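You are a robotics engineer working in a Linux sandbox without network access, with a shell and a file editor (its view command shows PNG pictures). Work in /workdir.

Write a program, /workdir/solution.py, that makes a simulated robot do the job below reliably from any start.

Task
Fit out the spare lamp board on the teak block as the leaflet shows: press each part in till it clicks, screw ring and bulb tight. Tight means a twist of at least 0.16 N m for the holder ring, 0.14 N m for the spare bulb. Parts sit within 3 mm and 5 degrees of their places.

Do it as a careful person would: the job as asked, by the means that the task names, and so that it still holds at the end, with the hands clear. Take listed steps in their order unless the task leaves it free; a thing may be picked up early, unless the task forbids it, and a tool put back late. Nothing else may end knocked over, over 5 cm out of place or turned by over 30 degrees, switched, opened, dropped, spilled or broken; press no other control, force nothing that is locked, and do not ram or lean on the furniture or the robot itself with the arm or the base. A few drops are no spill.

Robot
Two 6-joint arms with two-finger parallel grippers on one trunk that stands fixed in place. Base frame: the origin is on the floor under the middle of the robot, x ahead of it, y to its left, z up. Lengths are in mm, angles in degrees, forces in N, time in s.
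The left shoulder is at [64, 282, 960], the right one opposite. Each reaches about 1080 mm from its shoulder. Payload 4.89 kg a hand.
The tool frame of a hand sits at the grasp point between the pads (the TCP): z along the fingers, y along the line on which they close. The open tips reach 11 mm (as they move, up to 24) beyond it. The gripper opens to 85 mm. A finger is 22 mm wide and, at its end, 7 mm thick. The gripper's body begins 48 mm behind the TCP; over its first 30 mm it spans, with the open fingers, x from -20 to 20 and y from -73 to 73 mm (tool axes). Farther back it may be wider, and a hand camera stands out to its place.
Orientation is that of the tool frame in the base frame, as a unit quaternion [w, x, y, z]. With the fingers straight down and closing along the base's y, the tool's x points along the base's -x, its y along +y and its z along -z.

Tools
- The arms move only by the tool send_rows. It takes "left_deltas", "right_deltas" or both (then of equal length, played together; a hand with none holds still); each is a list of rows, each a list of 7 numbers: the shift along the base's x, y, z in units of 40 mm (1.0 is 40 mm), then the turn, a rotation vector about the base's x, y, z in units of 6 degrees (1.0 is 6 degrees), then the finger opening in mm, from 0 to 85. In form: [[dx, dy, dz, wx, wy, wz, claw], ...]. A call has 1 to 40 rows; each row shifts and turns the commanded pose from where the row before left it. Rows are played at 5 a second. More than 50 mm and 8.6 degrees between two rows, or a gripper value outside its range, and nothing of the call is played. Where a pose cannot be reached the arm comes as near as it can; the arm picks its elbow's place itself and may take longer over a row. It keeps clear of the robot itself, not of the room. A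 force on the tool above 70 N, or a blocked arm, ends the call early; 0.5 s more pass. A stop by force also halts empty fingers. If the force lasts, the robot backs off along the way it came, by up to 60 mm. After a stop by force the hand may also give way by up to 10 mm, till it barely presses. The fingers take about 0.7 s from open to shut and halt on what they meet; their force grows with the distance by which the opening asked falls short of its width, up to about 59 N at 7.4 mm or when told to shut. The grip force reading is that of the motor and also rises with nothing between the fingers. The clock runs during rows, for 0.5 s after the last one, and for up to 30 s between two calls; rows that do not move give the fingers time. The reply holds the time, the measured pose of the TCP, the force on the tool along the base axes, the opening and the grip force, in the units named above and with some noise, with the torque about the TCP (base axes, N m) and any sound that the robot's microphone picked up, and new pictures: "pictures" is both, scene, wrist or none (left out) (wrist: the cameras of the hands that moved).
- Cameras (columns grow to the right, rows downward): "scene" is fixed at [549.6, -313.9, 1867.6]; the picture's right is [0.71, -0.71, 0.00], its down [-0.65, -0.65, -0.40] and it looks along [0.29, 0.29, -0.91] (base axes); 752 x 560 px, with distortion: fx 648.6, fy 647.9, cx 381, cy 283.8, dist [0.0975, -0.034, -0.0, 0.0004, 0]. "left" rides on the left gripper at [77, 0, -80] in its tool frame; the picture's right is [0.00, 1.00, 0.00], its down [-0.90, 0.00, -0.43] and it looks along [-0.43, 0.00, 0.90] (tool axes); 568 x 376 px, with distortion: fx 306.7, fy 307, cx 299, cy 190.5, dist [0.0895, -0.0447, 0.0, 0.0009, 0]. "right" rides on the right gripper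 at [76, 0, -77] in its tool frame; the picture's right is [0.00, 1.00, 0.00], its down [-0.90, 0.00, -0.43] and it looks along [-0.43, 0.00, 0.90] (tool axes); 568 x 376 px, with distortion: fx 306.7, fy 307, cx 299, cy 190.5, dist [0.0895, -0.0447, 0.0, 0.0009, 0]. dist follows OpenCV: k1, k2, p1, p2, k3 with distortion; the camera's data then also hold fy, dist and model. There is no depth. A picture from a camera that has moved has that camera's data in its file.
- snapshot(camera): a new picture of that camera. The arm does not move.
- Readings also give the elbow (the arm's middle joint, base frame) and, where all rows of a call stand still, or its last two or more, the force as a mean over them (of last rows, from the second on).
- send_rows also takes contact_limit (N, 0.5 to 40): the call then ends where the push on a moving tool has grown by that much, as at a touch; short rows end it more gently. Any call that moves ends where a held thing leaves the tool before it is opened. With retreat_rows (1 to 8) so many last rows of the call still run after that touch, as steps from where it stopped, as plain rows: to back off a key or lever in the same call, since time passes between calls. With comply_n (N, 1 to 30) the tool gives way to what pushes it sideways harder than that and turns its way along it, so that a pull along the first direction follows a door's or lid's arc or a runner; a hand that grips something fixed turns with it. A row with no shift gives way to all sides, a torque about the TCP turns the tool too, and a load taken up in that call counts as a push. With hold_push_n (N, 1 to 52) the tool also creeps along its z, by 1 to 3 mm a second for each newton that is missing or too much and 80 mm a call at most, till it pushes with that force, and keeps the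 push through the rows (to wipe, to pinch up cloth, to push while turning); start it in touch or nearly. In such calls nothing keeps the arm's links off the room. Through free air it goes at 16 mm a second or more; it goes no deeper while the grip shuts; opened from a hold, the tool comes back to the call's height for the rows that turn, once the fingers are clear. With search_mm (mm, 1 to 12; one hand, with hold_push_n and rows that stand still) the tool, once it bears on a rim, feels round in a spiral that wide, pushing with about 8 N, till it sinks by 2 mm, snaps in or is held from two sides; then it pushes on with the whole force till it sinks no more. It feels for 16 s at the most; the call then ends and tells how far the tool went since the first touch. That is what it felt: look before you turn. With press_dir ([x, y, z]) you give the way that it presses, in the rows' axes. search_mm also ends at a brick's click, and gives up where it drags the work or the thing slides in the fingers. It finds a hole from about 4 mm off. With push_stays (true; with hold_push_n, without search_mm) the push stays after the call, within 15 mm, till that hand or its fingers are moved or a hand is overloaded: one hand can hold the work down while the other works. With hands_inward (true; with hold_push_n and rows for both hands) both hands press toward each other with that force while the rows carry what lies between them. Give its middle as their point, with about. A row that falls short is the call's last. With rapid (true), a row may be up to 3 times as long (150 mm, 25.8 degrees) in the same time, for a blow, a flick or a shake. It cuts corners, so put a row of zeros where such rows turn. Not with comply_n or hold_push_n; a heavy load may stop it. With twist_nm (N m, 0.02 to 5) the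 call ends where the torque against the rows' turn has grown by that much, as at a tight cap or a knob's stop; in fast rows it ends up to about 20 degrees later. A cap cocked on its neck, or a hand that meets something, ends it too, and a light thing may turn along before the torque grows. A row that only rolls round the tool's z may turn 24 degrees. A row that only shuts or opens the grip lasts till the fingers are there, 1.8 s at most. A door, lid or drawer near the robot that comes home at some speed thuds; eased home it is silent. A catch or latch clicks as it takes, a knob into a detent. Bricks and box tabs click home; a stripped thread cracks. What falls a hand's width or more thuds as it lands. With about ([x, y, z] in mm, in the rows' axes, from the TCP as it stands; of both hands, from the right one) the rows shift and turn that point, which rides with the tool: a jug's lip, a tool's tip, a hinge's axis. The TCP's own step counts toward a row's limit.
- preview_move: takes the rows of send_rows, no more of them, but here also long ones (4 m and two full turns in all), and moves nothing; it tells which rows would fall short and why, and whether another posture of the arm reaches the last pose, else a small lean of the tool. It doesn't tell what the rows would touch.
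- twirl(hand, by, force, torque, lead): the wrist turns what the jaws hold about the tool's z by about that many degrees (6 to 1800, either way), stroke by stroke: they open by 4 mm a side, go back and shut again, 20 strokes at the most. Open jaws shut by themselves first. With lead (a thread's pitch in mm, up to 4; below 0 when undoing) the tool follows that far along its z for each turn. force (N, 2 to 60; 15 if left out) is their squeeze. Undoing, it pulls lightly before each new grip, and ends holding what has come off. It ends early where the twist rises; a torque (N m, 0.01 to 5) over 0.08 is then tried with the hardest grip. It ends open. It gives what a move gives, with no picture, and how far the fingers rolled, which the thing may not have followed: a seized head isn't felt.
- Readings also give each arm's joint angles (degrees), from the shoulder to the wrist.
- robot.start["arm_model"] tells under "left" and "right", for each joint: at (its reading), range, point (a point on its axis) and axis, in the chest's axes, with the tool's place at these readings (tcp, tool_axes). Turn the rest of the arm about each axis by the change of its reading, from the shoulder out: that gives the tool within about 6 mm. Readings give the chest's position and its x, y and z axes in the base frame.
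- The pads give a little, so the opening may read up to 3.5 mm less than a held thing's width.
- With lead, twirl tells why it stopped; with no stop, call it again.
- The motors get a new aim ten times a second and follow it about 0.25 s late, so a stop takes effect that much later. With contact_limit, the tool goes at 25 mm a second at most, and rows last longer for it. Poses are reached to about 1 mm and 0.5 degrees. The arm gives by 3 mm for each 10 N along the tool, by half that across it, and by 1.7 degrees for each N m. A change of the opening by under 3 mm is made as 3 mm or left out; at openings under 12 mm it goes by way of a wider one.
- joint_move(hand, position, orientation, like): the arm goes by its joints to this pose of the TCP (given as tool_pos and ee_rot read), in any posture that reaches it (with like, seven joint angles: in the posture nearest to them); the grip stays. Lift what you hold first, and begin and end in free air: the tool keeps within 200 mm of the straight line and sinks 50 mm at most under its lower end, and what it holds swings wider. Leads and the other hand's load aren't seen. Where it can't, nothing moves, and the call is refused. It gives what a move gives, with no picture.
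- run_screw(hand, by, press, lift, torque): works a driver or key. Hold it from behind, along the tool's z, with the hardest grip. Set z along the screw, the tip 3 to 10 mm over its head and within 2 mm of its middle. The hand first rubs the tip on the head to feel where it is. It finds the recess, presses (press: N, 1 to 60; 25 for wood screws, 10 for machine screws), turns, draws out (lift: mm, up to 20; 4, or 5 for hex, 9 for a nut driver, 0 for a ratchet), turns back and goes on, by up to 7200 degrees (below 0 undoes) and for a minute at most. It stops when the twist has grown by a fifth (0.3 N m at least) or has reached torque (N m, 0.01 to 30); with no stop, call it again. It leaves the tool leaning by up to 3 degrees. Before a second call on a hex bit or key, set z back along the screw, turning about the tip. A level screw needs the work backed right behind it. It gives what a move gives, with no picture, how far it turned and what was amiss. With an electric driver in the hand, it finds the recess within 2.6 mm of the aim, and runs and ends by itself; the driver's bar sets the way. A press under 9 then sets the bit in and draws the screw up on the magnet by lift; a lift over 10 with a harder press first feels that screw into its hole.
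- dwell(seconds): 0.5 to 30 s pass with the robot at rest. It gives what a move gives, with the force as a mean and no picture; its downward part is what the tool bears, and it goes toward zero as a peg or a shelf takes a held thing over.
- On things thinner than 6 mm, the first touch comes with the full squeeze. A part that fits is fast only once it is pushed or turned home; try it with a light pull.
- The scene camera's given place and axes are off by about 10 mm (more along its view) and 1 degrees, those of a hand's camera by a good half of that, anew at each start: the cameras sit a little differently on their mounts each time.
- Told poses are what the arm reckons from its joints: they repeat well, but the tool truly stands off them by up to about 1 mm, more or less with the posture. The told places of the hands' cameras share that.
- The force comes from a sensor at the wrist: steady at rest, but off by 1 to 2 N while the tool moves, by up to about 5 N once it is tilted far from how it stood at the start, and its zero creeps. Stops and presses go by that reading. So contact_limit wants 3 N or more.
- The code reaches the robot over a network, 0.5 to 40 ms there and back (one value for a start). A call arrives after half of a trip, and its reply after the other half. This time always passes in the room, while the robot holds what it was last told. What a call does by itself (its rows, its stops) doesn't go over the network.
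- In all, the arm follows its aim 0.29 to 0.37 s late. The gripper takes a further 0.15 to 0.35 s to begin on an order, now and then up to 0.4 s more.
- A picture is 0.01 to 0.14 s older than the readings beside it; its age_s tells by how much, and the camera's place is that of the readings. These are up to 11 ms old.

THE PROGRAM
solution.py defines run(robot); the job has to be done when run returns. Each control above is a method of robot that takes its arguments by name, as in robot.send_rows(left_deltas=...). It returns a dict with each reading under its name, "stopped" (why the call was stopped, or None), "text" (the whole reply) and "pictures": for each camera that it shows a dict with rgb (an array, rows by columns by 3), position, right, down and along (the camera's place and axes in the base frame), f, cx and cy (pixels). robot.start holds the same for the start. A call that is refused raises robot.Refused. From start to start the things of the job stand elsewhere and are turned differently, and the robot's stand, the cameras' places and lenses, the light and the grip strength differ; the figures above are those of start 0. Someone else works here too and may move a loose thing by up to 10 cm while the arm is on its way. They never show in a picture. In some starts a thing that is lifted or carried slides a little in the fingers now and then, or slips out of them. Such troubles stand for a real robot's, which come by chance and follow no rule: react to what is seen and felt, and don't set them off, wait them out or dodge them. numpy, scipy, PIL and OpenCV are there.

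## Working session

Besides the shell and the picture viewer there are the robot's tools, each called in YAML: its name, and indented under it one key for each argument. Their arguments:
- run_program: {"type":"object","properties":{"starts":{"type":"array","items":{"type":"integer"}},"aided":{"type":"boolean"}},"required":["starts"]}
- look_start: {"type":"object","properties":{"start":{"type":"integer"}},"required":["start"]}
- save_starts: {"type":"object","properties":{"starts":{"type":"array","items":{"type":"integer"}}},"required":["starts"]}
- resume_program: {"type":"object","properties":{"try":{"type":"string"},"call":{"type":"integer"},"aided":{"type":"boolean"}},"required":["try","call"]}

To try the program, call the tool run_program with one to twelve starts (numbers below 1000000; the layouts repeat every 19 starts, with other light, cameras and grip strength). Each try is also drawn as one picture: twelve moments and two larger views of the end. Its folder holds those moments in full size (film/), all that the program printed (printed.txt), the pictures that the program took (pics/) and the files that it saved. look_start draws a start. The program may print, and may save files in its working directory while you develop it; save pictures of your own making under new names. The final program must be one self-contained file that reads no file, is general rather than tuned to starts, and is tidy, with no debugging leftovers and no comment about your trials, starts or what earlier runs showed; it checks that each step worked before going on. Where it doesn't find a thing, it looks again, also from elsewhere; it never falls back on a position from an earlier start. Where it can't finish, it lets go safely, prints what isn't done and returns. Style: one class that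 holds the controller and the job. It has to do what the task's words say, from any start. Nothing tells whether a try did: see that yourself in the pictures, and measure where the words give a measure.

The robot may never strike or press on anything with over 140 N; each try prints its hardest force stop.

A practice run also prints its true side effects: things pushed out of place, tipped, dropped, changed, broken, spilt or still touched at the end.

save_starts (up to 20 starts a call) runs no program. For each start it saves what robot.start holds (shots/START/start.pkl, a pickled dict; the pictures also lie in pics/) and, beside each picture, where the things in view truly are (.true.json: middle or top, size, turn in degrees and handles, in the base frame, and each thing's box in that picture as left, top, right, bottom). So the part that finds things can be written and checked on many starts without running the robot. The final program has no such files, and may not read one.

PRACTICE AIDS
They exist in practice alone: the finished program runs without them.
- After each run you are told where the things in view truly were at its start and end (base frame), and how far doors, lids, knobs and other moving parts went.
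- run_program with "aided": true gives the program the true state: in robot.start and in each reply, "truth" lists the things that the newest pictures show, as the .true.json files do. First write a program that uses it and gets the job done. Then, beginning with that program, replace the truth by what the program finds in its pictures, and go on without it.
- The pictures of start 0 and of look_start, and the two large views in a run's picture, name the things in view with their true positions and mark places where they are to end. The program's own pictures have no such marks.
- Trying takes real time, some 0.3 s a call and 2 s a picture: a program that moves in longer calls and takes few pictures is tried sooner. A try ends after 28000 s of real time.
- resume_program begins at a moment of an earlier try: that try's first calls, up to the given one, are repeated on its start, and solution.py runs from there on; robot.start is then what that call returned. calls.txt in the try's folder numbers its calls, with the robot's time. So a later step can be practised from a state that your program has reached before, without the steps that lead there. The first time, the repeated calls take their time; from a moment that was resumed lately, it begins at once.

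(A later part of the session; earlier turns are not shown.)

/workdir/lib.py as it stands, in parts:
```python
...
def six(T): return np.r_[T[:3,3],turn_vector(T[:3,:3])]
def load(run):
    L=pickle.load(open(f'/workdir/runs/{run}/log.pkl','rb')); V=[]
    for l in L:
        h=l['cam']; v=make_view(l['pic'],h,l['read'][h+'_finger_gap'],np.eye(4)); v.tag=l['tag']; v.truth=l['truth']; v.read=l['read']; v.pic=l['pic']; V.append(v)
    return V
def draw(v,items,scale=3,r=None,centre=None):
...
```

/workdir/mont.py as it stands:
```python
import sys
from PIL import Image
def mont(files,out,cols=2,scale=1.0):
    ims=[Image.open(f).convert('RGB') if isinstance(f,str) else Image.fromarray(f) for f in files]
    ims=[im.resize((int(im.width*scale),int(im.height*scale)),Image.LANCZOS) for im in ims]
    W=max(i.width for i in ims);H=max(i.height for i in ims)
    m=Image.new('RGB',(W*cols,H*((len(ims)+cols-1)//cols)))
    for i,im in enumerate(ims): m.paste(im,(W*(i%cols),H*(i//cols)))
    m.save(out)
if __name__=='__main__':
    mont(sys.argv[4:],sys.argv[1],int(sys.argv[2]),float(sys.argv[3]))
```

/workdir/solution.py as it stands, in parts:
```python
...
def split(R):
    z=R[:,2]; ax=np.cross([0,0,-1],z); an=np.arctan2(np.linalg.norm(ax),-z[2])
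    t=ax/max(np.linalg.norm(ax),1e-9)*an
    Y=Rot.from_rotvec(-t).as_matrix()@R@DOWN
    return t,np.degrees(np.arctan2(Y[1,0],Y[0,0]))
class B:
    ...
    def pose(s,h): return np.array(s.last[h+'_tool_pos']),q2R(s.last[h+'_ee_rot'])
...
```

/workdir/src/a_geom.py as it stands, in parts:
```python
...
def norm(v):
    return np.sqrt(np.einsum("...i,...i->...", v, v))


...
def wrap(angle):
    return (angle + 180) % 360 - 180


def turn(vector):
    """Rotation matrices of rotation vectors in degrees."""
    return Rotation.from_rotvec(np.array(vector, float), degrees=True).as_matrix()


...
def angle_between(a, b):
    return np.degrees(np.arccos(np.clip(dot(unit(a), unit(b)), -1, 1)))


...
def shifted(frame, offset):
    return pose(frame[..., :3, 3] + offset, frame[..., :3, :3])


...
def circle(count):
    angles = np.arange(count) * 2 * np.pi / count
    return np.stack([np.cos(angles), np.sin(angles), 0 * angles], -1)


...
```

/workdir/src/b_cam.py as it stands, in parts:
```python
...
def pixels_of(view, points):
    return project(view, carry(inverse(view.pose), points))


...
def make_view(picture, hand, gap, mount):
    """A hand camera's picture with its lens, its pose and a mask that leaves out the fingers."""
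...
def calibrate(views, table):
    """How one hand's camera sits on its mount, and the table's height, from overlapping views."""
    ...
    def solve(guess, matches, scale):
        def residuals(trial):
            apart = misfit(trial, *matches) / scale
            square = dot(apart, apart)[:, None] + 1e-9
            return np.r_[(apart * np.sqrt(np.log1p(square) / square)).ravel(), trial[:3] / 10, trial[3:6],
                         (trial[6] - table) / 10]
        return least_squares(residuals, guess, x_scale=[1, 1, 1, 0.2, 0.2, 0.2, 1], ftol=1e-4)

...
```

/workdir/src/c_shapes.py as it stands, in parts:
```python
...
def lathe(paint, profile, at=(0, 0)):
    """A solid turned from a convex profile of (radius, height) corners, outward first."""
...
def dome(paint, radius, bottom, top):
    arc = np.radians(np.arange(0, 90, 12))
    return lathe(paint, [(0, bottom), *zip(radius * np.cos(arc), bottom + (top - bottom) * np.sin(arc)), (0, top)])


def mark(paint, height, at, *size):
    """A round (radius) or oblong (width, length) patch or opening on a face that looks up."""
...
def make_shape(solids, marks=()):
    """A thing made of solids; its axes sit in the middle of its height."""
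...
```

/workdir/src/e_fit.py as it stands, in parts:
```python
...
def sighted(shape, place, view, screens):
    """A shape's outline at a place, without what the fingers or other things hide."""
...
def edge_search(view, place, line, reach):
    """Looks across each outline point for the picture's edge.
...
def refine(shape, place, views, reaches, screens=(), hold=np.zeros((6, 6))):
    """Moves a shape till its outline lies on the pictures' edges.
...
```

run_program:
  starts: [0,1,2,7,8,11,12,15]
  aided: true

```text
start 0: the program ran to its end; ended at 133 s after 93 calls; force stops 0; side effects: none; picture: runs/004_start0/film.png
truly, at the start (base frame, mm): teak switch block middle [862.0, -60.0, 778.0], turned -178.0 degrees; switch insert middle [891.0, 338.0, 780.0], turned 150.0 degrees; switch insert middle [776.0, 353.0, 780.0], turned -26.0 degrees; switch insert middle [731.0, 470.0, 772.0], turned 178.0 degrees; fan regulator middle [794.0, 214.0, 786.0], turned 41.0 degrees; regulator cap middle [831.0, 315.0, 777.0], turned -140.0 degrees; fuse base middle [799.0, 473.0, 775.0], turned -27.0 degrees; fuse carrier middle [917.0, 423.0, 771.0], turned -149.0 degrees; pilot lens middle [865.0, 180.0, 784.0], turned -90.0 degrees; socket insert middle [810.0, -233.0, 785.0], turned -155.0 degrees; two pin adaptor middle [798.0, -394.0, 782.0], turned -5.0 degrees; batten holder middle [925.0, -200.0, 785.0], turned 105.0 degrees; holder ring middle [846.0, -319.0, 777.0], turned -89.0 degrees; spare bulb middle [928.0, -436.0, 785.0], turned -161.0 degrees; switch parts board middle [820.0, 275.0, 770.0], turned -90.0 degrees; lamp parts board middle [851.0, -319.0, 773.0], turned -89.0 degrees
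truly, at the end (base frame, mm): teak switch block middle [862.0, -60.0, 778.0], turned -178.0 degrees; switch insert middle [891.0, 338.0, 780.0], turned 150.0 degrees; switch insert middle [776.0, 353.0, 780.0], turned -26.0 degrees; switch insert middle [731.0, 470.0, 772.0], turned 178.0 degrees; fan regulator middle [794.0, 214.0, 786.0], turned 41.0 degrees; regulator cap middle [831.0, 315.0, 777.0], turned -140.0 degrees; fuse base middle [799.0, 473.0, 775.0], turned -27.0 degrees; fuse carrier middle [917.0, 423.0, 771.0], turned -149.0 degrees; pilot lens middle [865.0, 180.0, 784.0], turned -90.0 degrees; socket insert middle [810.0, -233.0, 785.0], turned -155.0 degrees; two pin adaptor middle [798.0, -394.0, 782.0], turned -5.0 degrees; batten holder middle [925.0, -200.0, 785.0], turned 105.0 degrees; holder ring middle [846.0, -319.0, 777.0], turned -89.0 degrees; spare bulb middle [928.0, -436.0, 785.0], turned -161.0 degrees
truly, parts that move: far lid corner tab turns from 90 (shut) to 0 (open) degrees: -0 at the start, -0 to -0 on the way, -0 at the end; near front hook tab turns from 90 (shut) to 0 (open) degrees: 36 at the start, -0 to 36 on the way, 36 at the end; far lid corner tab turns from 90 (shut) to 0 (open) degrees: 0 at the start, 0 to 0 on the way, 0 at the end; far lid corner tab turns from 90 (shut) to 0 (open) degrees: -0 at the start, -0 to -0 on the way, -0 at the end; near lid corner tab turns from 90 (shut) to 0 (open) degrees: 0 at the start, 0 to 0 on the way, 0 at the end

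start 1: the program ran to its end; ended at 131 s after 93 calls; force stops 0; side effects: none; picture: runs/004_start1/film.png
truly, at the start (base frame, mm): teak switch block middle [804.0, -90.0, 778.0], turned 86.0 degrees; switch insert middle [774.0, 405.0, 772.0], turned 38.0 degrees; switch insert middle [692.0, 354.0, 780.0], turned -49.0 degrees; switch insert middle [704.0, 296.0, 780.0], turned 101.0 degrees; fan regulator middle [667.0, 142.0, 783.0], turned 175.0 degrees; regulator cap middle [802.0, 304.0, 777.0], turned -104.0 degrees; fuse base middle [830.0, 247.0, 783.0], turned 86.0 degrees; fuse carrier middle [881.0, 358.0, 774.0], turned 9.0 degrees; pilot lens middle [717.0, 88.0, 779.0], turned -11.0 degrees; socket insert middle [732.0, -303.0, 785.0], turned -59.0 degrees; two pin adaptor middle [701.0, -403.0, 782.0], turned 180.0 degrees; batten holder middle [823.0, -289.0, 790.0], turned -161.0 degrees; holder ring middle [778.0, -458.0, 775.0], turned 76.0 degrees; spare bulb middle [875.0, -410.0, 818.0], turned -97.0 degrees; switch parts board middle [770.0, 225.0, 770.0], turned -90.0 degrees
truly, at the end (base frame, mm): teak switch block middle [804.0, -90.0, 778.0], turned 86.0 degrees; switch insert middle [774.0, 405.0, 772.0], turned 38.0 degrees; switch insert middle [692.0, 354.0, 780.0], turned -49.0 degrees; switch insert middle [704.0, 296.0, 780.0], turned 101.0 degrees; fan regulator middle [667.0, 142.0, 783.0], turned 175.0 degrees; regulator cap middle [802.0, 304.0, 777.0], turned -104.0 degrees; fuse base middle [830.0, 247.0, 783.0], turned 86.0 degrees; fuse carrier middle [881.0, 358.0, 774.0], turned 9.0 degrees; pilot lens middle [717.0, 88.0, 779.0], turned -11.0 degrees; socket insert middle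 [732.0, -303.0, 785.0], turned -59.0 degrees; two pin adaptor middle [701.0, -403.0, 782.0], turned 180.0 degrees; batten holder middle [823.0, -289.0, 790.0], turned -161.0 degrees; holder ring middle [778.0, -458.0, 775.0], turned 76.0 degrees; spare bulb middle [875.0, -410.0, 818.0], turned -97.0 degrees; yellow t-shirt middle [778.0, 594.0, 792.0], its own corners (two of the hem, then the upper outer ends) [[699.0, 589.0, 761.0], [771.0, 599.0, 761.0], [827.0, 496.0, 761.0], [723.0, 671.0, 761.0]], the middle of its top edge [861.0, 572.0, 765.0], 20% lying open; lamp parts board middle [811.0, -354.0, 773.0], turned -97.0 degrees
truly, parts that move: near front hook tab turns from 90 (shut) to 0 (open) degrees: -0 at the start, -0 to 36 on the way, 36 at the end; far lid corner tab turns from 90 (shut) to 0 (open) degrees: -0 at the start, -0 to -0 on the way, -0 at the end; near lid corner tab turns from 90 (shut) to 0 (open) degrees: 0 at the start, 0 to 0 on the way, 0 at the end; tuck flap turns from 90 (shut) to 0 (open) degrees: 0 at the start, 0 to 0 on the way, 0 at the end

start 2: the program ran to its end; ended at 145 s after 97 calls; force stops 0; side effects: none; picture: runs/004_start2/film.png
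truly, at the start (base frame, mm): teak switch block middle [749.0, 3.0, 778.0], turned 35.0 degrees; switch insert middle [675.0, 391.0, 780.0], turned 40.0 degrees; switch insert middle [651.0, 312.0, 780.0], turned 119.0 degrees; switch insert middle [795.0, 328.0, 780.0], turned -130.0 degrees; fan regulator middle [667.0, 190.0, 786.0], turned -74.0 degrees; regulator cap middle [644.0, 477.0, 773.0], turned 139.0 degrees; fuse base middle [796.0, 509.0, 775.0], turned -133.0 degrees; fuse carrier middle [747.0, 376.0, 779.0], turned 109.0 degrees; pilot lens middle [788.0, 254.0, 779.0], turned -10.0 degrees; socket insert middle [661.0, -205.0, 785.0], turned -68.0 degrees; two pin adaptor middle [635.0, -353.0, 782.0], turned 25.0 degrees; batten holder middle [771.0, -191.0, 790.0], turned 110.0 degrees; holder ring middle [735.0, -334.0, 777.0], turned -69.0 degrees; spare bulb middle [836.0, -380.0, 788.0], turned -174.0 degrees; switch parts board middle [720.0, 325.0, 770.0], turned -90.0 degrees; lamp parts board middle [735.0, -282.0, 773.0], turned -85.0 degrees
truly, at the end (base frame, mm): teak switch block middle [749.0, 3.0, 778.0], turned 35.0 degrees; switch insert middle [675.0, 391.0, 780.0], turned 40.0 degrees; switch insert middle [651.0, 312.0, 780.0], turned 119.0 degrees; switch insert middle [795.0, 328.0, 780.0], turned -130.0 degrees; fan regulator middle [667.0, 190.0, 786.0], turned -74.0 degrees; regulator cap middle [644.0, 477.0, 773.0], turned 139.0 degrees; fuse base middle [796.0, 509.0, 775.0], turned -133.0 degrees; fuse carrier middle [747.0, 376.0, 779.0], turned 109.0 degrees; pilot lens middle [788.0, 254.0, 779.0], turned -10.0 degrees; socket insert middle [661.0, -205.0, 785.0], turned -68.0 degrees; two pin adaptor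 middle [635.0, -353.0, 782.0], turned 25.0 degrees; batten holder middle [771.0, -191.0, 790.0], turned 110.0 degrees; holder ring middle [735.0, -334.0, 777.0], turned -69.0 degrees; spare bulb middle [836.0, -380.0, 788.0], turned -174.0 degrees; switch parts board middle [720.0, 325.0, 770.0], turned -90.0 degrees; lamp parts board middle [735.0, -282.0, 773.0], turned -85.0 degrees
truly, parts that move: far lid corner tab turns from 90 (shut) to 0 (open) degrees: -0 at the start, -0 to -0 on the way, -0 at the end; near front hook tab turns from 90 (shut) to 0 (open) degrees: 36 at the start, 36 to 36 on the way, 36 at the end; near front hook tab turns from 90 (shut) to 0 (open) degrees: -0 at the start, -0 to -0 on the way, -0 at the end; near front hook tab turns from 90 (shut) to 0 (open) degrees: 36 at the start, 36 to 36 on the way, 36 at the end; near lid corner tab turns from 90 (shut) to 0 (open) degrees: 0 at the start, 0 to 0 on the way, 0 at the end; far lid corner tab turns from 90 (shut) to 0 (open) degrees: 0 at the start, 0 to 0 on the way, 0 at the end; far lid corner tab turns from 90 (shut) to 0 (open) degrees: -0 at the start, -0 to -0 on the way, -0 at the end

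start 7: the program ran to its end; ended at 131 s after 89 calls; force stops 0; side effects: none; picture: runs/004_start7/film.png
truly, at the start (base frame, mm): teak switch block middle [824.0, 23.0, 778.0], turned 6.0 degrees; switch insert middle [731.0, 469.0, 780.0], turned -173.0 degrees; switch insert middle [749.0, 573.0, 772.0], turned -96.0 degrees; switch insert middle [689.0, 358.0, 780.0], turned -132.0 degrees; fan regulator middle [673.0, 230.0, 783.0], turned -100.0 degrees; regulator cap middle [857.0, 565.0, 769.0], turned 11.0 degrees; fuse base middle [844.0, 421.0, 783.0], turned 27.0 degrees; fuse carrier middle [667.0, 431.0, 776.0], turned -176.0 degrees; pilot lens middle [848.0, 278.0, 779.0], turned 129.0 degrees; socket insert middle [699.0, -223.0, 785.0], turned -72.0 degrees; two pin adaptor middle [733.0, -299.0, 782.0], turned -74.0 degrees; batten holder middle [846.0, -138.0, 790.0], turned -78.0 degrees; holder ring middle [787.0, -201.0, 777.0], turned -78.0 degrees; spare bulb middle [790.0, -297.0, 789.0], turned -165.0 degrees; lamp parts board middle [791.0, -200.0, 773.0], turned -78.0 degrees; charging plug middle [858.0, -387.0, 763.0], turned -154.0 degrees
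truly, at the end (base frame, mm): teak switch block middle [824.0, 23.0, 778.0], turned 6.0 degrees; switch insert middle [731.0, 469.0, 780.0], turned -173.0 degrees; switch insert middle [749.0, 573.0, 772.0], turned -96.0 degrees; switch insert middle [689.0, 358.0, 780.0], turned -132.0 degrees; fan regulator middle [673.0, 230.0, 783.0], turned -100.0 degrees; regulator cap middle [857.0, 565.0, 769.0], turned 11.0 degrees; fuse base middle [844.0, 421.0, 783.0], turned 27.0 degrees; fuse carrier middle [667.0, 431.0, 776.0], turned -176.0 degrees; pilot lens middle [848.0, 278.0, 779.0], turned 129.0 degrees; socket insert middle [699.0, -223.0, 785.0], turned -72.0 degrees; two pin adaptor middle [733.0, -299.0, 782.0], turned -74.0 degrees; batten holder middle [846.0, -138.0, 790.0], turned -78.0 degrees; holder ring middle [787.0, -201.0, 777.0], turned -78.0 degrees; spare bulb middle [790.0, -297.0, 789.0], turned -165.0 degrees; switch parts board middle [772.0, 369.0, 770.0], turned -86.0 degrees
truly, parts that move: far lid corner tab turns from 90 (shut) to 0 (open) degrees: -0 at the start, -0 to -0 on the way, -0 at the end; near front hook tab turns from 90 (shut) to 0 (open) degrees: 36 at the start, -0 to 36 on the way, 36 at the end; tuck flap turns from 90 (shut) to 0 (open) degrees: 0 at the start, 0 to 0 on the way, 0 at the end; near lid corner tab turns from 90 (shut) to 0 (open) degrees: 0 at the start, 0 to 0 on the way, 0 at the end; far lid corner tab turns from 90 (shut) to 0 (open) degrees: 0 at the start, 0 to 0 on the way, 0 at the end; far lid corner tab turns from 90 (shut) to 0 (open) degrees: -0 at the start, -0 to -0 on the way, -0 at the end

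start 8: the program ran to its end; ended at 137 s after 97 calls; force stops 0; side effects: none; picture: runs/004_start8/film.png
truly, at the start (base frame, mm): teak switch block middle [801.0, -64.0, 778.0], turned 0.0 degrees; switch insert middle [876.0, 379.0, 777.0], turned 46.0 degrees; switch insert middle [725.0, 272.0, 780.0], turned -177.0 degrees; switch insert middle [806.0, 287.0, 780.0], turned -124.0 degrees; fan regulator middle [688.0, 169.0, 786.0], turned 122.0 degrees; regulator cap middle [718.0, 385.0, 777.0], turned -47.0 degrees; fuse base middle [801.0, 400.0, 783.0], turned -169.0 degrees; fuse carrier middle [687.0, 440.0, 771.0], turned -76.0 degrees; pilot lens middle [793.0, 219.0, 779.0], turned 125.0 degrees; socket insert middle [791.0, -258.0, 785.0], turned -20.0 degrees; two pin adaptor middle [682.0, -359.0, 782.0], turned -72.0 degrees; batten holder middle [930.0, -260.0, 785.0], turned 55.0 degrees; holder ring middle [786.0, -410.0, 777.0], turned 97.0 degrees; spare bulb middle [871.0, -363.0, 818.0], turned -90.0 degrees; switch parts board middle [768.0, 278.0, 770.0], turned -93.0 degrees; lamp parts board middle [801.0, -315.0, 773.0], turned -90.0 degrees
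truly, at the end (base frame, mm): teak switch block middle [801.0, -64.0, 778.0], turned 0.0 degrees; switch insert middle [876.0, 379.0, 777.0], turned 46.0 degrees; switch insert middle [725.0, 272.0, 780.0], turned -177.0 degrees; switch insert middle [806.0, 287.0, 780.0], turned -124.0 degrees; fan regulator middle [688.0, 169.0, 786.0], turned 122.0 degrees; regulator cap middle [718.0, 385.0, 777.0], turned -47.0 degrees; fuse base middle [801.0, 400.0, 783.0], turned -169.0 degrees; fuse carrier middle [687.0, 440.0, 771.0], turned -76.0 degrees; pilot lens middle [793.0, 219.0, 779.0], turned 125.0 degrees; socket insert middle [793.0, -259.0, 785.0], turned -20.0 degrees; two pin adaptor middle [684.0, -358.0, 781.0], turned -73.0 degrees; batten holder middle [930.0, -260.0, 785.0], turned 55.0 degrees; holder ring middle [789.0, -411.0, 777.0], turned 97.0 degrees; spare bulb middle [883.0, -367.0, 819.0], turned -101.0 degrees; switch parts board middle [768.0, 278.0, 770.0], turned -93.0 degrees; lamp parts board middle [805.0, -316.0, 773.0], turned -89.0 degrees
truly, parts that move: near front hook tab turns from 90 (shut) to 0 (open) degrees: -0 at the start, -0 to 36 on the way, 36 at the end; far lid corner tab turns from 90 (shut) to 0 (open) degrees: -0 at the start, -0 to -0 on the way, -0 at the end; near lid corner tab turns from 90 (shut) to 0 (open) degrees: 0 at the start, 0 to 0 on the way, 0 at the end; tuck flap turns from 90 (shut) to 0 (open) degrees: 0 at the start, 0 to 0 on the way, 0 at the end

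start 11: the program ran to its end; ended at 134 s after 93 calls; force stops 0; side effects: none; picture: runs/004_start11/film.png
truly, at the start (base frame, mm): teak switch block middle [692.0, 21.0, 778.0], turned -17.0 degrees; switch insert middle [636.0, 389.0, 780.0], turned 135.0 degrees; switch insert middle [648.0, 305.0, 780.0], turned 86.0 degrees; switch insert middle [607.0, 514.0, 772.0], turned -101.0 degrees; fan regulator middle [754.0, 181.0, 786.0], turned 107.0 degrees; regulator cap middle [673.0, 501.0, 769.0], turned -109.0 degrees; fuse base middle [765.0, 321.0, 783.0], turned 83.0 degrees; fuse carrier middle [738.0, 433.0, 779.0], turned 43.0 degrees; pilot lens middle [581.0, 215.0, 772.0], turned 156.0 degrees; socket insert middle [693.0, -364.0, 783.0], turned -167.0 degrees; two pin adaptor middle [673.0, -297.0, 782.0], turned 85.0 degrees; batten holder middle [765.0, -235.0, 790.0], turned 106.0 degrees; holder ring middle [700.0, -164.0, 777.0], turned 6.0 degrees; spare bulb middle [580.0, -182.0, 788.0], turned -104.0 degrees; switch parts board middle [687.0, 316.0, 770.0], turned -92.0 degrees; lamp parts board middle [699.0, -253.0, 773.0], turned -89.0 degrees
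truly, at the end (base frame, mm): teak switch block middle [692.0, 21.0, 778.0], turned -17.0 degrees; switch insert middle [648.0, 305.0, 780.0], turned 86.0 degrees; fan regulator middle [754.0, 181.0, 786.0], turned 107.0 degrees; regulator cap middle [673.0, 501.0, 769.0], turned -109.0 degrees; fuse base middle [765.0, 321.0, 783.0], turned 83.0 degrees; fuse carrier middle [738.0, 433.0, 779.0], turned 43.0 degrees; socket insert middle [693.0, -364.0, 783.0], turned -167.0 degrees; two pin adaptor middle [673.0, -297.0, 782.0], turned 85.0 degrees; batten holder middle [765.0, -235.0, 790.0], turned 106.0 degrees; holder ring middle [700.0, -164.0, 777.0], turned 6.0 degrees; spare bulb middle [580.0, -182.0, 788.0], turned -104.0 degrees; switch parts board middle [687.0, 316.0, 770.0], turned -92.0 degrees; lamp parts board middle [699.0, -253.0, 773.0], turned -89.0 degrees; charging plug middle [758.0, -437.0, 763.0], turned -154.0 degrees; yellow t-shirt middle [678.0, 694.0, 792.0], its own corners (two of the hem, then the upper outer ends) [[599.0, 689.0, 761.0], [671.0, 699.0, 761.0], [728.0, 596.0, 761.0], [623.0, 771.0, 761.0]], the middle of its top edge [761.0, 672.0, 765.0], 20% lying open
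truly, parts that move: far lid corner tab turns from 90 (shut) to 0 (open) degrees: -0 at the start, -0 to -0 on the way, -0 at the end; near front hook tab turns from 90 (shut) to 0 (open) degrees: 36 at the start, 36 to 36 on the way, 36 at the end; near front hook tab turns from 90 (shut) to 0 (open) degrees: -0 at the start, -0 to -0 on the way, -0 at the end; near front hook tab turns from 90 (shut) to 0 (open) degrees: 18 at the start, 18 to 18 on the way, 18 at the end; near front hook tab turns from 90 (shut) to 0 (open) degrees: 36 at the start, -0 to 36 on the way, 36 at the end; near lid corner tab turns from 90 (shut) to 0 (open) degrees: 0 at the start, 0 to 0 on the way, 0 at the end; tuck flap turns from 90 (shut) to 0 (open) degrees: 0 at the start, 0 to 0 on the way, 0 at the end

start 12: the program ran to its end; ended at 144 s after 97 calls; force stops 0; side effects: none; picture: runs/004_start12/film.png
truly, at the start (base frame, mm): teak switch block middle [794.0, -111.0, 778.0], turned 18.0 degrees; switch insert middle [767.0, 355.0, 778.0], turned 74.0 degrees; switch insert middle [808.0, 212.0, 780.0], turned -126.0 degrees; switch insert middle [757.0, 185.0, 780.0], turned -171.0 degrees; fan regulator middle [689.0, 98.0, 786.0], turned -85.0 degrees; regulator cap middle [852.0, 332.0, 777.0], turned 46.0 degrees; fuse base middle [690.0, 401.0, 775.0], turned -99.0 degrees; fuse carrier middle [874.0, 236.0, 772.0], turned -1.0 degrees; pilot lens middle [750.0, 79.0, 779.0], turned 141.0 degrees; socket insert middle [681.0, -403.0, 783.0], turned 95.0 degrees; two pin adaptor middle [795.0, -289.0, 782.0], turned 115.0 degrees; batten holder middle [925.0, -310.0, 786.0], turned 50.0 degrees; holder ring middle [701.0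, -294.0, 777.0], turned 40.0 degrees; spare bulb middle [814.0, -475.0, 789.0], turned -28.0 degrees; lamp parts board middle [800.0, -370.0, 773.0], turned -90.0 degrees; charging plug middle [858.0, -537.0, 763.0], turned -154.0 degrees
truly, at the end (base frame, mm): teak switch block middle [794.0, -111.0, 778.0], turned 18.0 degrees; switch insert middle [767.0, 355.0, 778.0], turned 74.0 degrees; switch insert middle [808.0, 212.0, 780.0], turned -126.0 degrees; switch insert middle [757.0, 185.0, 780.0], turned -171.0 degrees; fan regulator middle [689.0, 98.0, 786.0], turned -85.0 degrees; regulator cap middle [852.0, 332.0, 777.0], turned 46.0 degrees; fuse base middle [690.0, 401.0, 775.0], turned -99.0 degrees; fuse carrier middle [874.0, 236.0, 772.0], turned -1.0 degrees; pilot lens middle [750.0, 79.0, 779.0], turned 141.0 degrees; socket insert middle [681.0, -403.0, 783.0], turned 95.0 degrees; two pin adaptor middle [795.0, -289.0, 782.0], turned 115.0 degrees; batten holder middle [925.0, -310.0, 786.0], turned 50.0 degrees; holder ring middle [701.0, -294.0, 777.0], turned 40.0 degrees; spare bulb middle [814.0, -475.0, 789.0], turned -28.0 degrees; lamp parts board middle [800.0, -370.0, 773.0], turned -90.0 degrees; yellow t-shirt middle [778.0, 594.0, 792.0], its own corners (two of the hem, then the upper outer ends) [[699.0, 589.0, 761.0], [771.0, 599.0, 761.0], [828.0, 496.0, 761.0], [723.0, 671.0, 761.0]], the middle of its top edge [861.0, 572.0, 765.0], 20% lying open
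truly, parts that move: near front hook tab turns from 90 (shut) to 0 (open) degrees: -0 at the start, -0 to 36 on the way, 36 at the end; far lid corner tab turns from 90 (shut) to 0 (open) degrees: -0 at the start, -0 to -0 on the way, -0 at the end; near lid corner tab turns from 90 (shut) to 0 (open) degrees: 0 at the start, 0 to 0 on the way, 0 at the end; far lid corner tab turns from 90 (shut) to 0 (open) degrees: -0 at the start, -0 to -0 on the way, -0 at the end; far lid corner tab turns from 90 (shut) to 0 (open) degrees: 0 at the start, 0 to 0 on the way, 0 at the end; tuck flap turns from 90 (shut) to 0 (open) degrees: 0 at the start, 0 to 0 on the way, 0 at the end

start 15: the program ran to its end; ended at 130 s after 89 calls; force stops 0; side effects: none; picture: runs/004_start15/film.png
truly, at the start (base frame, mm): teak switch block middle [828.0, 63.0, 778.0], turned 98.0 degrees; switch insert middle [676.0, 511.0, 779.0], turned 178.0 degrees; switch insert middle [823.0, 553.0, 772.0], turned 92.0 degrees; switch insert middle [774.0, 344.0, 780.0], turned -174.0 degrees; fan regulator middle [668.0, 221.0, 783.0], turned -28.0 degrees; regulator cap middle [773.0, 484.0, 777.0], turned -86.0 degrees; fuse base middle [880.0, 355.0, 774.0], turned -166.0 degrees; fuse carrier middle [732.0, 419.0, 779.0], turned -173.0 degrees; pilot lens middle [715.0, 305.0, 779.0], turned 16.0 degrees; socket insert middle [706.0, -215.0, 785.0], turned -10.0 degrees; two pin adaptor middle [720.0, -324.0, 781.0], turned -75.0 degrees; batten holder middle [887.0, -184.0, 790.0], turned -124.0 degrees; holder ring middle [799.0, -186.0, 777.0], turned -94.0 degrees; spare bulb middle [805.0, -329.0, 788.0], turned -132.0 degrees; switch parts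 board middle [767.0, 374.0, 770.0], turned -92.0 degrees; lamp parts board middle [800.0, -220.0, 773.0], turned -90.0 degrees
truly, at the end (base frame, mm): teak switch block middle [828.0, 63.0, 778.0], turned 98.0 degrees; switch insert middle [676.0, 511.0, 779.0], turned 178.0 degrees; switch insert middle [823.0, 553.0, 772.0], turned 92.0 degrees; switch insert middle [774.0, 344.0, 780.0], turned -174.0 degrees; fan regulator middle [668.0, 221.0, 783.0], turned -28.0 degrees; regulator cap middle [773.0, 484.0, 777.0], turned -86.0 degrees; fuse base middle [880.0, 355.0, 774.0], turned -166.0 degrees; fuse carrier middle [732.0, 419.0, 779.0], turned -173.0 degrees; pilot lens middle [715.0, 305.0, 779.0], turned 16.0 degrees; socket insert middle [706.0, -215.0, 785.0], turned -10.0 degrees; two pin adaptor middle [720.0, -324.0, 781.0], turned -75.0 degrees; batten holder middle [887.0, -184.0, 790.0], turned -124.0 degrees; holder ring middle [799.0, -186.0, 777.0], turned -94.0 degrees; spare bulb middle [805.0, -329.0, 788.0], turned -132.0 degrees; switch parts board middle [767.0, 374.0, 770.0], turned -92.0 degrees
truly, parts that move: near front hook tab turns from 90 (shut) to 0 (open) degrees: 36 at the start, 36 to 36 on the way, 36 at the end; far lid corner tab turns from 90 (shut) to 0 (open) degrees: -0 at the start, -0 to -0 on the way, -0 at the end; near lid corner tab turns from 90 (shut) to 0 (open) degrees: 0 at the start, 0 to 0 on the way, 0 at the end; tuck flap turns from 90 (shut) to 0 (open) degrees: 0 at the start, 0 to 0 on the way, 0 at the end
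```

```bash
cd /workdir; ls -la runs/004*/log.pkl
```

```text
-rw-r--r-- 1 agent agent 28364754 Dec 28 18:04 runs/004_start0/log.pkl
-rw-r--r-- 1 agent agent 28365473 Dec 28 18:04 runs/004_start1/log.pkl
-rw-r--r-- 1 agent agent 28364287 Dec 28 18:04 runs/004_start11/log.pkl
-rw-r--r-- 1 agent agent 29654626 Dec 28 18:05 runs/004_start12/log.pkl
-rw-r--r-- 1 agent agent 27074180 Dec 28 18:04 runs/004_start15/log.pkl
-rw-r--r-- 1 agent agent 29653656 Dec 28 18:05 runs/004_start2/log.pkl
-rw-r--r-- 1 agent agent 27075389 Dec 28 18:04 runs/004_start7/log.pkl
-rw-r--r-- 1 agent agent 29654191 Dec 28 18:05 runs/004_start8/log.pkl
```

```bash
cd /workdir
cat > t_cal.py <<'EOF'
from lib import *
out={}
for run in sorted(glob.glob('runs/00[34]*/log.pkl')):
    run=run.split('/')[1]; V=load(run)
    for h in HANDS:
        vs=[v for v in V if v.hand==h and v.tag in('survey','block')]
        t=time.time(); m,z,r=calibrate(vs,760.)
        print(run,h,len(vs),six(m),round(z,2),len(r),np.median(abs(r)).round(2),round(time.time()-t,1))
        out[run,h]=(m,z)
pickle.dump(out,open('cal.pkl','wb'))
EOF
python3 t_cal.py
cat >> lib.py <<'EOF'
def loadc(run):
    cal=pickle.load(open('/workdir/cal.pkl','rb')); out=[]
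    for v in load(run):
        w=make_view(v.pic,v.hand,v.read[v.hand+'_finger_gap'],cal[run,v.hand][0]); w.tag=v.tag; w.truth=v.truth; w.read=v.read; w.table=cal[run,v.hand][1]; out.append(w)
    return out
RUNS=[r.split('/')[-2] for r in sorted(glob.glob('/workdir/runs/00[34]*/log.pkl'))]
EOF
cat > models.py <<'EOF'
from lib import *
P={
'switch insert':dict(bw=18,bl=36,bh=18,bb=.7,w=24,l=50,h=28,b=1.5,rw=14,rl=30,rt=30.2,rs=7),
'fan regulator':dict(bw=32,bl=36,bh=18,bb=.7,w=38,l=50,h=27,b=1.5,sr=3,dr=16,sy=0),
'regulator cap':dict(r=12.5,b=2,d=8.5,h=18),
'fuse base':dict(bw=22,bl=44,bh=18,bb=.7,w=28,l=58,h=31,sw=4,sl=10,sy=14),
'fuse carrier':dict(w=22,l=52,z=11,h=29,b=2.5,bw=2,bl=8,by=14,lw=14,ll=22),
'pilot lens':dict(sr=7,sh=15,r=11,ch=24,dr=9.5,h=32),
'socket insert':dict(bw=42,bl=42,bh=18,bb=.7,w=48,l=56,h=34,hr=2.75,hx=9.5,hy=0),
'two pin adaptor':dict(w=38,l=28,z=17,h=45,pr=2,px=9.5,hr=2.5),
'batten holder':dict(sr=15,sh=12,r=28,fh=20,b=2,tr=18,bore=14,h=44),
'holder ring':dict(r=23.3,bore=18.7,h=18),
'spare bulb':dict(cr=13,ch=22,r1=13.5,r2=17,r3=23.5,r=27,gz=73,h=100),
'teak switch block':dict(w=256,l=150,x1=-104,x2=-64,x3=-24,y=-39,sw=19.5,sl=37.5,rx=26.5,rw=34,rl=37.5,ox=90,ow=43.5,ol=43.5,lx=-104,y2=38.5,lr=8,fx=-51,fw=24,fl=45.5,hx=34.5,hr=15.7,ax=98.5,ay=46.5,aw=44,al=26),
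}
def build(n,p):
    g=Record(**p)
    if n=='switch insert': return make_shape([box('dark',g.bw,g.bl,0,g.bh,g.bb),box('white',g.w,g.l,g.bh,g.h,g.b),box('white',g.rw,g.rl,g.rt-5,g.rt,.7,slope=g.rs)])
    if n=='fan regulator': return make_shape([box('dark',g.bw,g.bl,0,g.bh,g.bb),box('grey',g.w,g.l,g.bh,g.h,g.b),rod('any',g.sr,g.h,37,at=(0,g.sy))],[mark('white',g.h,(d[0],d[1]+g.sy),1) for d in circle(8)*g.dr])
    if n=='regulator cap': return make_shape([rod('dark',g.r,0,g.h,g.b)],[mark('grey',g.h,(0,0),g.d)])
    if n=='fuse base': return make_shape([box('dark',g.bw,g.bl,0,g.bh,g.bb),box('cream',g.w,g.l,g.bh,g.h,.3)],[mark('any',g.h,(0,s*g.sy),g.sw,g.sl) for s in(1,-1)])
    if n=='fuse carrier': return make_shape([box('cream',g.w,g.l,g.z,g.h,g.b)]+[box('brass',g.bw,g.bl,0,g.z,at=(0,s*g.by)) for s in(1,-1)],[mark('blue',g.h,(0,0),g.lw,g.ll)])
    if n=='pilot lens': return make_shape([rod('dark',g.sr,0,g.sh),rod('dark',g.r,g.sh,g.ch),dome('red',g.dr,g.ch,g.h)])
    if n=='socket insert': return make_shape([box('dark',g.bw,g.bl,0,g.bh,g.bb),box('white',g.w,g.l,g.bh,g.h,.3)],[mark('any',g.h,(s*g.hx,g.hy),g.hr) for s in(1,-1)])
    if n=='two pin adaptor': return make_shape([box('blue',g.w,g.l,g.z,g.h,.3)]+[rod('brass',g.pr,0,g.z,at=(s*g.px,0)) for s in(1,-1)],[mark('any',g.h,(s*g.px,0),g.hr) for s in(1,-1)])
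    if n=='batten holder': return make_shape([rod('dark',g.sr,0,g.sh),rod('cream',g.r,g.sh,g.fh,g.b),rod('cream',g.tr,g.fh,g.h,bore=g.bore)])
    if n=='holder ring': return make_shape([rod('brown',g.r,0,g.h,bore=g.bore)])
    if n=='spare bulb': return make_shape([rod('any',g.cr,0,g.ch,3),lathe('white',[(0,g.ch),(g.r1,g.ch),(g.r2,40),(0,40)]),lathe('white',[(0,40),(g.r2,40),(g.r3,58),(g.r,g.gz),(0,g.gz)]),dome('white',g.r,g.gz,g.h)])
    if n=='teak switch block': return make_shape([box('teak',g.w,g.l,0,36,.3)],[mark('any',36,(x,g.y),g.sw,g.sl) for x in(g.x1,g.x2,g.x3)]+[mark('any',36,(g.rx,g.y),g.rw,g.rl),mark('any',36,(g.ox,g.y),g.ow,g.ol),mark('any',36,(g.lx,g.y2),g.lr),mark('any',36,(g.fx,g.y2),g.fw,g.fl),mark('any',36,(g.hx,g.y2),g.hr),mark('white',36,(g.ax,g.ay),g.aw,g.al)])
def guesses(t):
    n=t['name'];y=t['yaw'];tl=t['tilt']
    if tl<3: Rs=[turn(y*Z)]
    else:
        Rs=[]
        for az in range(0,360,15):
            for sp in ([0] if n in('regulator cap','pilot lens','batten holder','holder ring','spare bulb') else range(0,360,15)):
                R=turn(az*Z)@turn(tl*Y)@turn(sp*Z)
                if sp==0 and n in('regulator cap','pilot lens','batten holder','holder ring','spare bulb'):
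                    if tl<45 or min(abs(wrap(2*(az-y)))/2,99)<12: Rs.append(R)
                elif any(abs(wrap(2*(np.degrees(np.arctan2(R[1,k],R[0,k]))-y)))<20 and abs(R[2,k])<.8 for k in range(3)): Rs.append(R)
    return [pose(np.array(t['centre'])-[0,0,1],R) for R in Rs]
EOF
cat > t_init.py <<'EOF'
from models import *
S={n:build(n,p) for n,p in P.items()}
D={}
for run in RUNS:
    V=loadc(run); groups={}
    for v in V:
        if v.tag in S:
            c=[t for t in v.truth if t['name']==v.tag]
            if not c: continue
            t=min(c,key=lambda t:norm(pixels_of(v,np.array(t['centre']))-[299,190]))
            if norm(pixels_of(v,np.array(t['centre']))-[299,190])>50: continue
            groups.setdefault((v.tag,tuple(t['centre'])),(t,[]))[1].append(v)
    for h in HANDS:
        t=[t for v in V for t in v.truth if t['name']=='teak switch block'][0]
        groups['teak switch block',h]=(t,[v for v in V if v.hand==h and v.tag in('survey','block') and norm(pixels_of(v,np.array(t['centre']))-[299,150])<220])
    for (n,c),(t,vs) in groups.items():
        G=guesses(t)
        if len(G)>40 and n in('switch insert','fuse carrier','two pin adaptor','fuse base') and t['tilt']==90: G=[g for g in G if abs(g[2,:2]).max()>.99]
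        if len(G)>12:
            G=sorted(G,key=lambda g:-refine(S[n],g,vs[:2],(3,))[1])[:12]
        r=[refine(S[n],g,vs[:3],(5,4,3,2,1.5,1)) for g in G]
        T,f=max(r,key=lambda x:x[1]); T,f=refine(S[n],T,vs,(3,2,1.5,1,1,1))
        D.setdefault(n,[]).append(dict(run=run,T=T,f=f,views=[V.index(v) if 0 else [i for i,w in enumerate(V) if w is v][0] for v in vs],t=t))
pickle.dump(D,open('init.pkl','wb'))
for n,l in D.items():
    print(n,' '.join(f"{d['f']:.2f}/{norm(d['T'][:3,3]-d['t']['centre']):.1f}/{angle_between(d['T'][:3,2],Z)-d['t']['tilt']:.0f}" for d in l), np.median([d['T'][:3,3]-d['t']['centre'] for d in l],0))
EOF
time python3 t_init.py
```

```text
003_start10 left 10 [-0.05  4.81  2.11  0.13  0.77  0.35] 757.9 473 0.44 4.8
003_start10 right 10 [ 1.75 -4.04  4.11  0.19  0.53 -0.42] 758.97 357 0.47 3.4
003_start3 left 9 [ 6.55 -1.11 -2.25  0.36  0.   -0.24] 757.85 320 0.61 3.1
003_start3 right 10 [ 9.74 -1.01  4.34 -0.43  0.05 -0.58] 757.75 492 0.39 3.7
003_start6 left 10 [-0.7   4.37 -5.09 -0.33 -0.27 -0.01] 758.96 777 0.42 4.5
003_start6 right 10 [-1.72  2.92 -6.71  0.16 -0.06  0.15] 759.46 507 0.44 4.9
004_start0 left 10 [-3.57 -0.94 -0.08  0.11 -0.41 -0.12] 757.79 571 0.43 4.1
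004_start0 right 10 [ -3.62  -4.13 -17.22  -0.23  -0.33  -0.36] 760.01 375 0.53 4.3
004_start1 left 10 [-1.31 -0.95  5.54  0.12  0.06  0.04] 758.33 656 0.47 4.4
004_start1 right 10 [ 0.04 -0.37  5.39 -0.02  0.44 -0.13] 759.81 336 0.49 4.1
004_start11 left 10 [-1.09 -2.21  1.71 -0.68 -0.01 -0.22] 758.68 884 0.32 4.3
004_start11 right 10 [ 5.06  1.73  2.66 -0.31  0.15  0.28] 760.47 598 0.42 3.6
004_start12 left 10 [-7.2   0.21 17.54 -0.8   0.67  0.14] 757.92 605 0.43 3.8
004_start12 right 10 [ 5.22 -3.69  6.32 -0.58  0.17 -0.24] 759.03 456 0.51 4.2
004_start15 left 10 [ 4.42  5.03  7.55  0.21 -0.36  0.51] 758.55 546 0.43 4.1
004_start15 right 10 [ 6.34 -6.88  0.21 -0.15 -0.43  0.11] 759.32 381 0.48 3.6
004_start2 left 10 [ 3.7   2.03 -7.99 -0.13 -0.66 -0.45] 758.08 836 0.33 3.6
004_start2 right 10 [ -1.63   5.08 -15.9   -0.07   0.27   0.33] 759.85 587 0.42 3.5
004_start7 left 10 [-3.43  2.99  3.3   0.32  0.57  0.1 ] 758.22 672 0.39 3.3
004_start7 right 10 [-2.66 -5.64  2.61  0.07  0.12  0.02] 759.32 504 0.48 3.4
004_start8 left 10 [ 0.49  0.75 -2.31 -0.31  0.59 -0.15] 757.78 895 0.49 5.5
004_start8 right 10 [ 0.77  1.95  7.87  0.57 -0.08  0.69] 759.22 427 0.54 4.2
switch insert 0.43/3.0/1 0.38/0.7/-7 0.37/0.7/1 0.44/1.3/-4 0.39/1.0/-7 0.39/1.5/3 0.40/2.2/-5 0.39/1.2/-8 0.41/1.4/-6 0.36/1.9/2 0.41/0.3/-4 0.45/1.3/-5 0.40/1.5/-10 0.40/1.1/-9 0.39/1.6/-1 0.19/2.7/4 0.40/1.1/-7 0.39/0.8/-1 [-0.14 -0.14 -0.61]
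pilot lens 0.08/2.5/1 0.41/0.4/-1 0.40/0.7/2 0.15/4.0/17 0.35/1.6/-6 0.14/6.3/7 0.37/0.8/-2 0.32/2.1/-8 0.41/0.7/-4 0.15/4.3/10 [ 0.08 -0.18 -1.25]
batten holder 0.46/1.0/0 0.51/0.6/0 0.45/1.7/0 0.43/2.0/0 0.52/2.0/0 0.50/0.8/0 0.49/1.1/1 0.50/1.2/0 0.56/1.0/0 0.47/1.8/-0 [ 0.13 -0.14  1.03]
teak switch block 0.62/2.0/0 0.58/0.5/0 0.58/2.1/0 0.59/2.1/0 0.58/1.1/0 0.55/1.0/0 0.58/2.8/0 0.52/1.2/0 0.65/3.1/1 0.54/1.7/0 0.56/2.1/0 0.57/1.7/0 0.57/1.1/0 0.58/0.9/1 0.57/2.3/0 0.39/1.4/0 0.57/2.6/0 0.57/1.2/1 0.54/1.8/1 0.56/0.4/1 0.53/2.8/1 0.63/0.7/1 [ 0.38 -0.39 -0.53]
fuse carrier 0.51/1.1/1 0.07/2.8/0 0.48/1.0/3 0.49/1.2/-1 0.22/2.1/1 0.57/1.0/1 0.36/0.6/4 0.47/1.3/0 0.15/4.2/-3 0.48/0.8/0 [-0.43 -0.31 -0.61]
socket insert 0.48/0.5/-0 0.45/1.5/0 0.44/2.4/1 0.55/1.2/0 0.49/0.9/0 0.42/1.0/0 0.51/1.4/0 0.53/1.1/0 0.50/0.5/2 [-0.09 -0.28  0.95]
spare bulb 0.28/0.9/1 0.06/1.0/-0 0.26/2.0/1 0.05/2.1/3 0.09/3.2/-0 0.05/2.5/-4 0.07/4.8/-3 0.12/5.0/4 0.26/1.0/1 [0.   0.29 0.46]
fan regulator 0.42/0.5/0 0.35/0.7/4 0.37/1.0/-1 0.39/1.5/4 0.36/0.8/3 0.40/0.7/1 0.39/1.4/4 0.33/0.8/0 0.39/0.8/4 [-0.01  0.33 -0.57]
fuse base 0.45/0.4/0 0.53/1.1/0 0.43/1.1/0 0.45/0.9/0 0.45/0.9/0 0.40/0.8/0 0.44/0.8/2 0.48/0.5/1 0.44/1.2/1 [-0.16  0.17  0.14]
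holder ring 0.48/1.7/0 0.54/1.3/0 0.36/1.7/0 0.51/1.7/0 0.50/0.8/1 0.48/0.9/1 0.56/1.0/1 0.58/1.2/1 0.55/1.0/1 [ 0.09 -0.06  0.94]
regulator cap 0.60/1.0/3 0.58/0.6/3 0.50/0.9/3 0.50/1.2/2 0.53/0.8/3 0.47/1.2/-4 0.50/0.7/3 0.60/1.5/4 [ 0.39 -0.42 -0.61]
two pin adaptor 0.42/2.1/-1 0.33/1.9/-0 0.39/1.6/0 0.38/2.0/2 0.35/1.4/0 0.38/1.5/-2 0.39/0.8/-0 0.41/1.4/-2 [ 0.37 -0.21  1.12]
real	0m32.279s
user	0m30.247s
sys	0m0.591s
```

```bash
cd /workdir; cat > t_dims.py <<'EOF'
from models import *
import models,copy
D=pickle.load(open('init.pkl','rb'))
VV={r:loadc(r) for r in RUNS}
if os.path.exists('P.json'): P.update({k:v for k,v in json.load(open('P.json')).items() if k not in sys.argv[2:]})
FIX={'switch insert':'w l','fan regulator':'w l','regulator cap':'h','fuse base':'l h','fuse carrier':'l h','pilot lens':'h','socket insert':'l h','two pin adaptor':'w h','batten holder':'h','holder ring':'h','spare bulb':'h','teak switch block':'w'}
def fit(n):
    p=dict(P[n]); keys=list(p); best=max(d['f'] for d in D[n])
    inst=[d for d in D[n] if d['f']>.62*best]
    for d in inst: d['vs']=[copy.copy(VV[d['run']][i]) for i in d['views']]
    p0=dict(p); SH={}
    for it,reach in enumerate((3,3,2,2,1.5,1.5,1,1,1,1)):
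        s=build(n,p); alt=[]
        for k in keys:
            for e in (1e-3,-1e-3):
                s2=build(n,{**p,k:p[k]+e})
                if s2.edges.shape==s.edges.shape: break
            alt.append((s2.edges-s.edges)/e if s2.edges.shape==s.edges.shape else 0*s.edges)
        A=np.zeros((len(keys),)*2); b=np.zeros(len(keys)); fs=[]; back=[]
        for d in inst:
            T=d['T']; rows=[]; nv=len(d['vs'])
            for j,v in enumerate(d['vs']):
                ln=sighted(s,T,v,())
                if len(ln.points)<10: continue
                off,m,sc=edge_search(v,T,ln,reach); fs.append(m@ln.weights/ln.weights.sum())
                N=ln.normals@T[:3,:3].T; ar=ln.points@T[:3,:3].T
                Jp=np.array([dot(a[ln.index,:3]+a[ln.index,12:13]*ln.bulge,ln.normals) for a in alt]).T
                Jv=np.zeros((len(N),3*nv)); Jv[:,3*j:3*j+3]=N
                w=ln.weights*m*sc**2/(1+(off*sc/(.6*reach))**2)
                rows.append(np.c_[Jp,N,np.cross(ar,N),Jv,off,w])
            rows=np.vstack(rows); J,off,w=rows[:,:-2],rows[:,-2],rows[:,-1]
            H=J.T@(J*w[:,None]); g=J.T@(w*off); K=len(keys)
            sh=d.setdefault('sh',np.zeros(3*nv))
            H[K:,K:]+=np.diag([.5]*3+[300]*3+[8.]*(3*nv)); g[K+6:]-=8*sh
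            Hi=np.linalg.inv(H[K:,K:]); A+=H[:K,:K]-H[:K,K:]@Hi@H[K:,:K]; b+=g[:K]-H[:K,K:]@Hi@g[K:]
            back.append((Hi,g[K:],H[K:,:K]))
        pr=np.array([1e7 if k in FIX[n].split() else 10 for k in keys])
        dp=np.linalg.solve(A+np.diag(pr),b)
        for k,x in zip(keys,dp): p[k]=max(p[k]+x,.05) if k in('b','bb') else p[k]+x
        for d,(Hi,g,Hk) in zip(inst,back):
            x=Hi@(g-Hk@dp); T=d['T']; d['T']=pose(T[:3,3]+x[:3],turn(np.degrees(x[3:6]))@T[:3,:3]); d['sh']=d['sh']+x[6:]
            for j,v in enumerate(d['vs']): v.pose=shifted(v.pose,-x[6+3*j:9+3*j])
    print(n,len(inst),round(np.mean(fs),3),'viewshift',np.concatenate([d['sh'] for d in inst]).std().round(2),' '.join(f'{k}={p[k]:.2f}' for k in keys))
    P[n]={k:round(float(x),2) for k,x in p.items()}
    s=build(n,p); ims=[]
    for d in sorted(inst,key=lambda d:-len(d['vs']))[:3]:
        r=min(s.radius*2.3,180)
        ims+=[cv2.resize(draw(v,[(s,d['T'])],4,r),(310,310),interpolation=cv2.INTER_AREA) for v in d['vs'][:2]]
    return (ims*6)[:6]
ims=[]
for n in P:
    if sys.argv[1]=='all' or any(a in n for a in sys.argv[1].split(',')): ims+=fit(n)
json.dump(P,open('P.json','w'))
pickle.dump(ims,open('v/ims.pkl','wb'))
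mont([im for i,im in enumerate(ims) if len(ims)<30 or i%6 in(0,3)],'v/a.png',6,1)
EOF
time python3 t_dims.py all
```

```text
switch insert 17 0.544 viewshift 0.13 bw=17.81 bl=35.17 bh=15.75 bb=0.60 w=24.00 l=50.00 h=26.81 b=1.93 rw=13.67 rl=27.88 rt=30.33 rs=7.36
fan regulator 9 0.542 viewshift 0.12 bw=31.94 bl=35.74 bh=15.92 bb=1.42 w=38.00 l=50.00 h=27.62 b=2.41 sr=3.00 dr=15.83 sy=-0.02
regulator cap 8 0.594 viewshift 0.1 r=12.19 b=1.04 d=8.10 h=18.00
fuse base 9 0.611 viewshift 0.15 bw=21.92 bl=43.82 bh=15.92 bb=1.12 w=27.89 l=58.00 h=31.00 sw=3.44 sl=9.63 sy=13.98
fuse carrier 7 0.568 viewshift 0.11 w=22.01 l=52.00 z=10.00 h=29.00 b=3.08 bw=0.98 bl=7.76 by=13.98 lw=13.96 ll=24.06
pilot lens 6 0.476 viewshift 0.08 sr=6.84 sh=13.60 r=10.81 ch=22.51 dr=9.10 h=32.00
socket insert 9 0.649 viewshift 0.16 bw=41.73 bl=41.90 bh=16.05 bb=1.08 w=48.11 l=56.00 h=34.00 hr=2.67 hx=9.48 hy=-0.03
two pin adaptor 8 0.456 viewshift 0.11 w=38.00 l=27.23 z=15.56 h=45.00 pr=1.50 px=9.57 hr=2.70
batten holder 10 0.577 viewshift 0.15 sr=13.65 sh=10.73 r=28.04 fh=19.94 b=1.87 tr=18.04 bore=13.87 h=44.00
holder ring 8 0.553 viewshift 0.09 r=23.09 bore=18.36 h=18.00
spare bulb 3 0.359 viewshift 0.12 cr=14.15 ch=23.18 r1=13.21 r2=18.33 r3=25.82 r=27.24 gz=71.95 h=100.00
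teak switch block 21 0.621 viewshift 0.13 w=256.00 l=149.89 x1=-102.99 x2=-63.02 x3=-23.03 y=-38.86 sw=19.20 sl=37.13 rx=26.98 rw=33.23 rl=37.23 ox=89.95 ow=43.26 ol=43.31 lx=-103.02 y2=38.00 lr=7.50 fx=-50.01 fw=23.25 fl=45.17 hx=34.89 hr=15.52 ax=98.12 ay=46.02 aw=44.46 al=26.40
real	0m40.676s
user	1m3.180s
sys	0m4.781s
```

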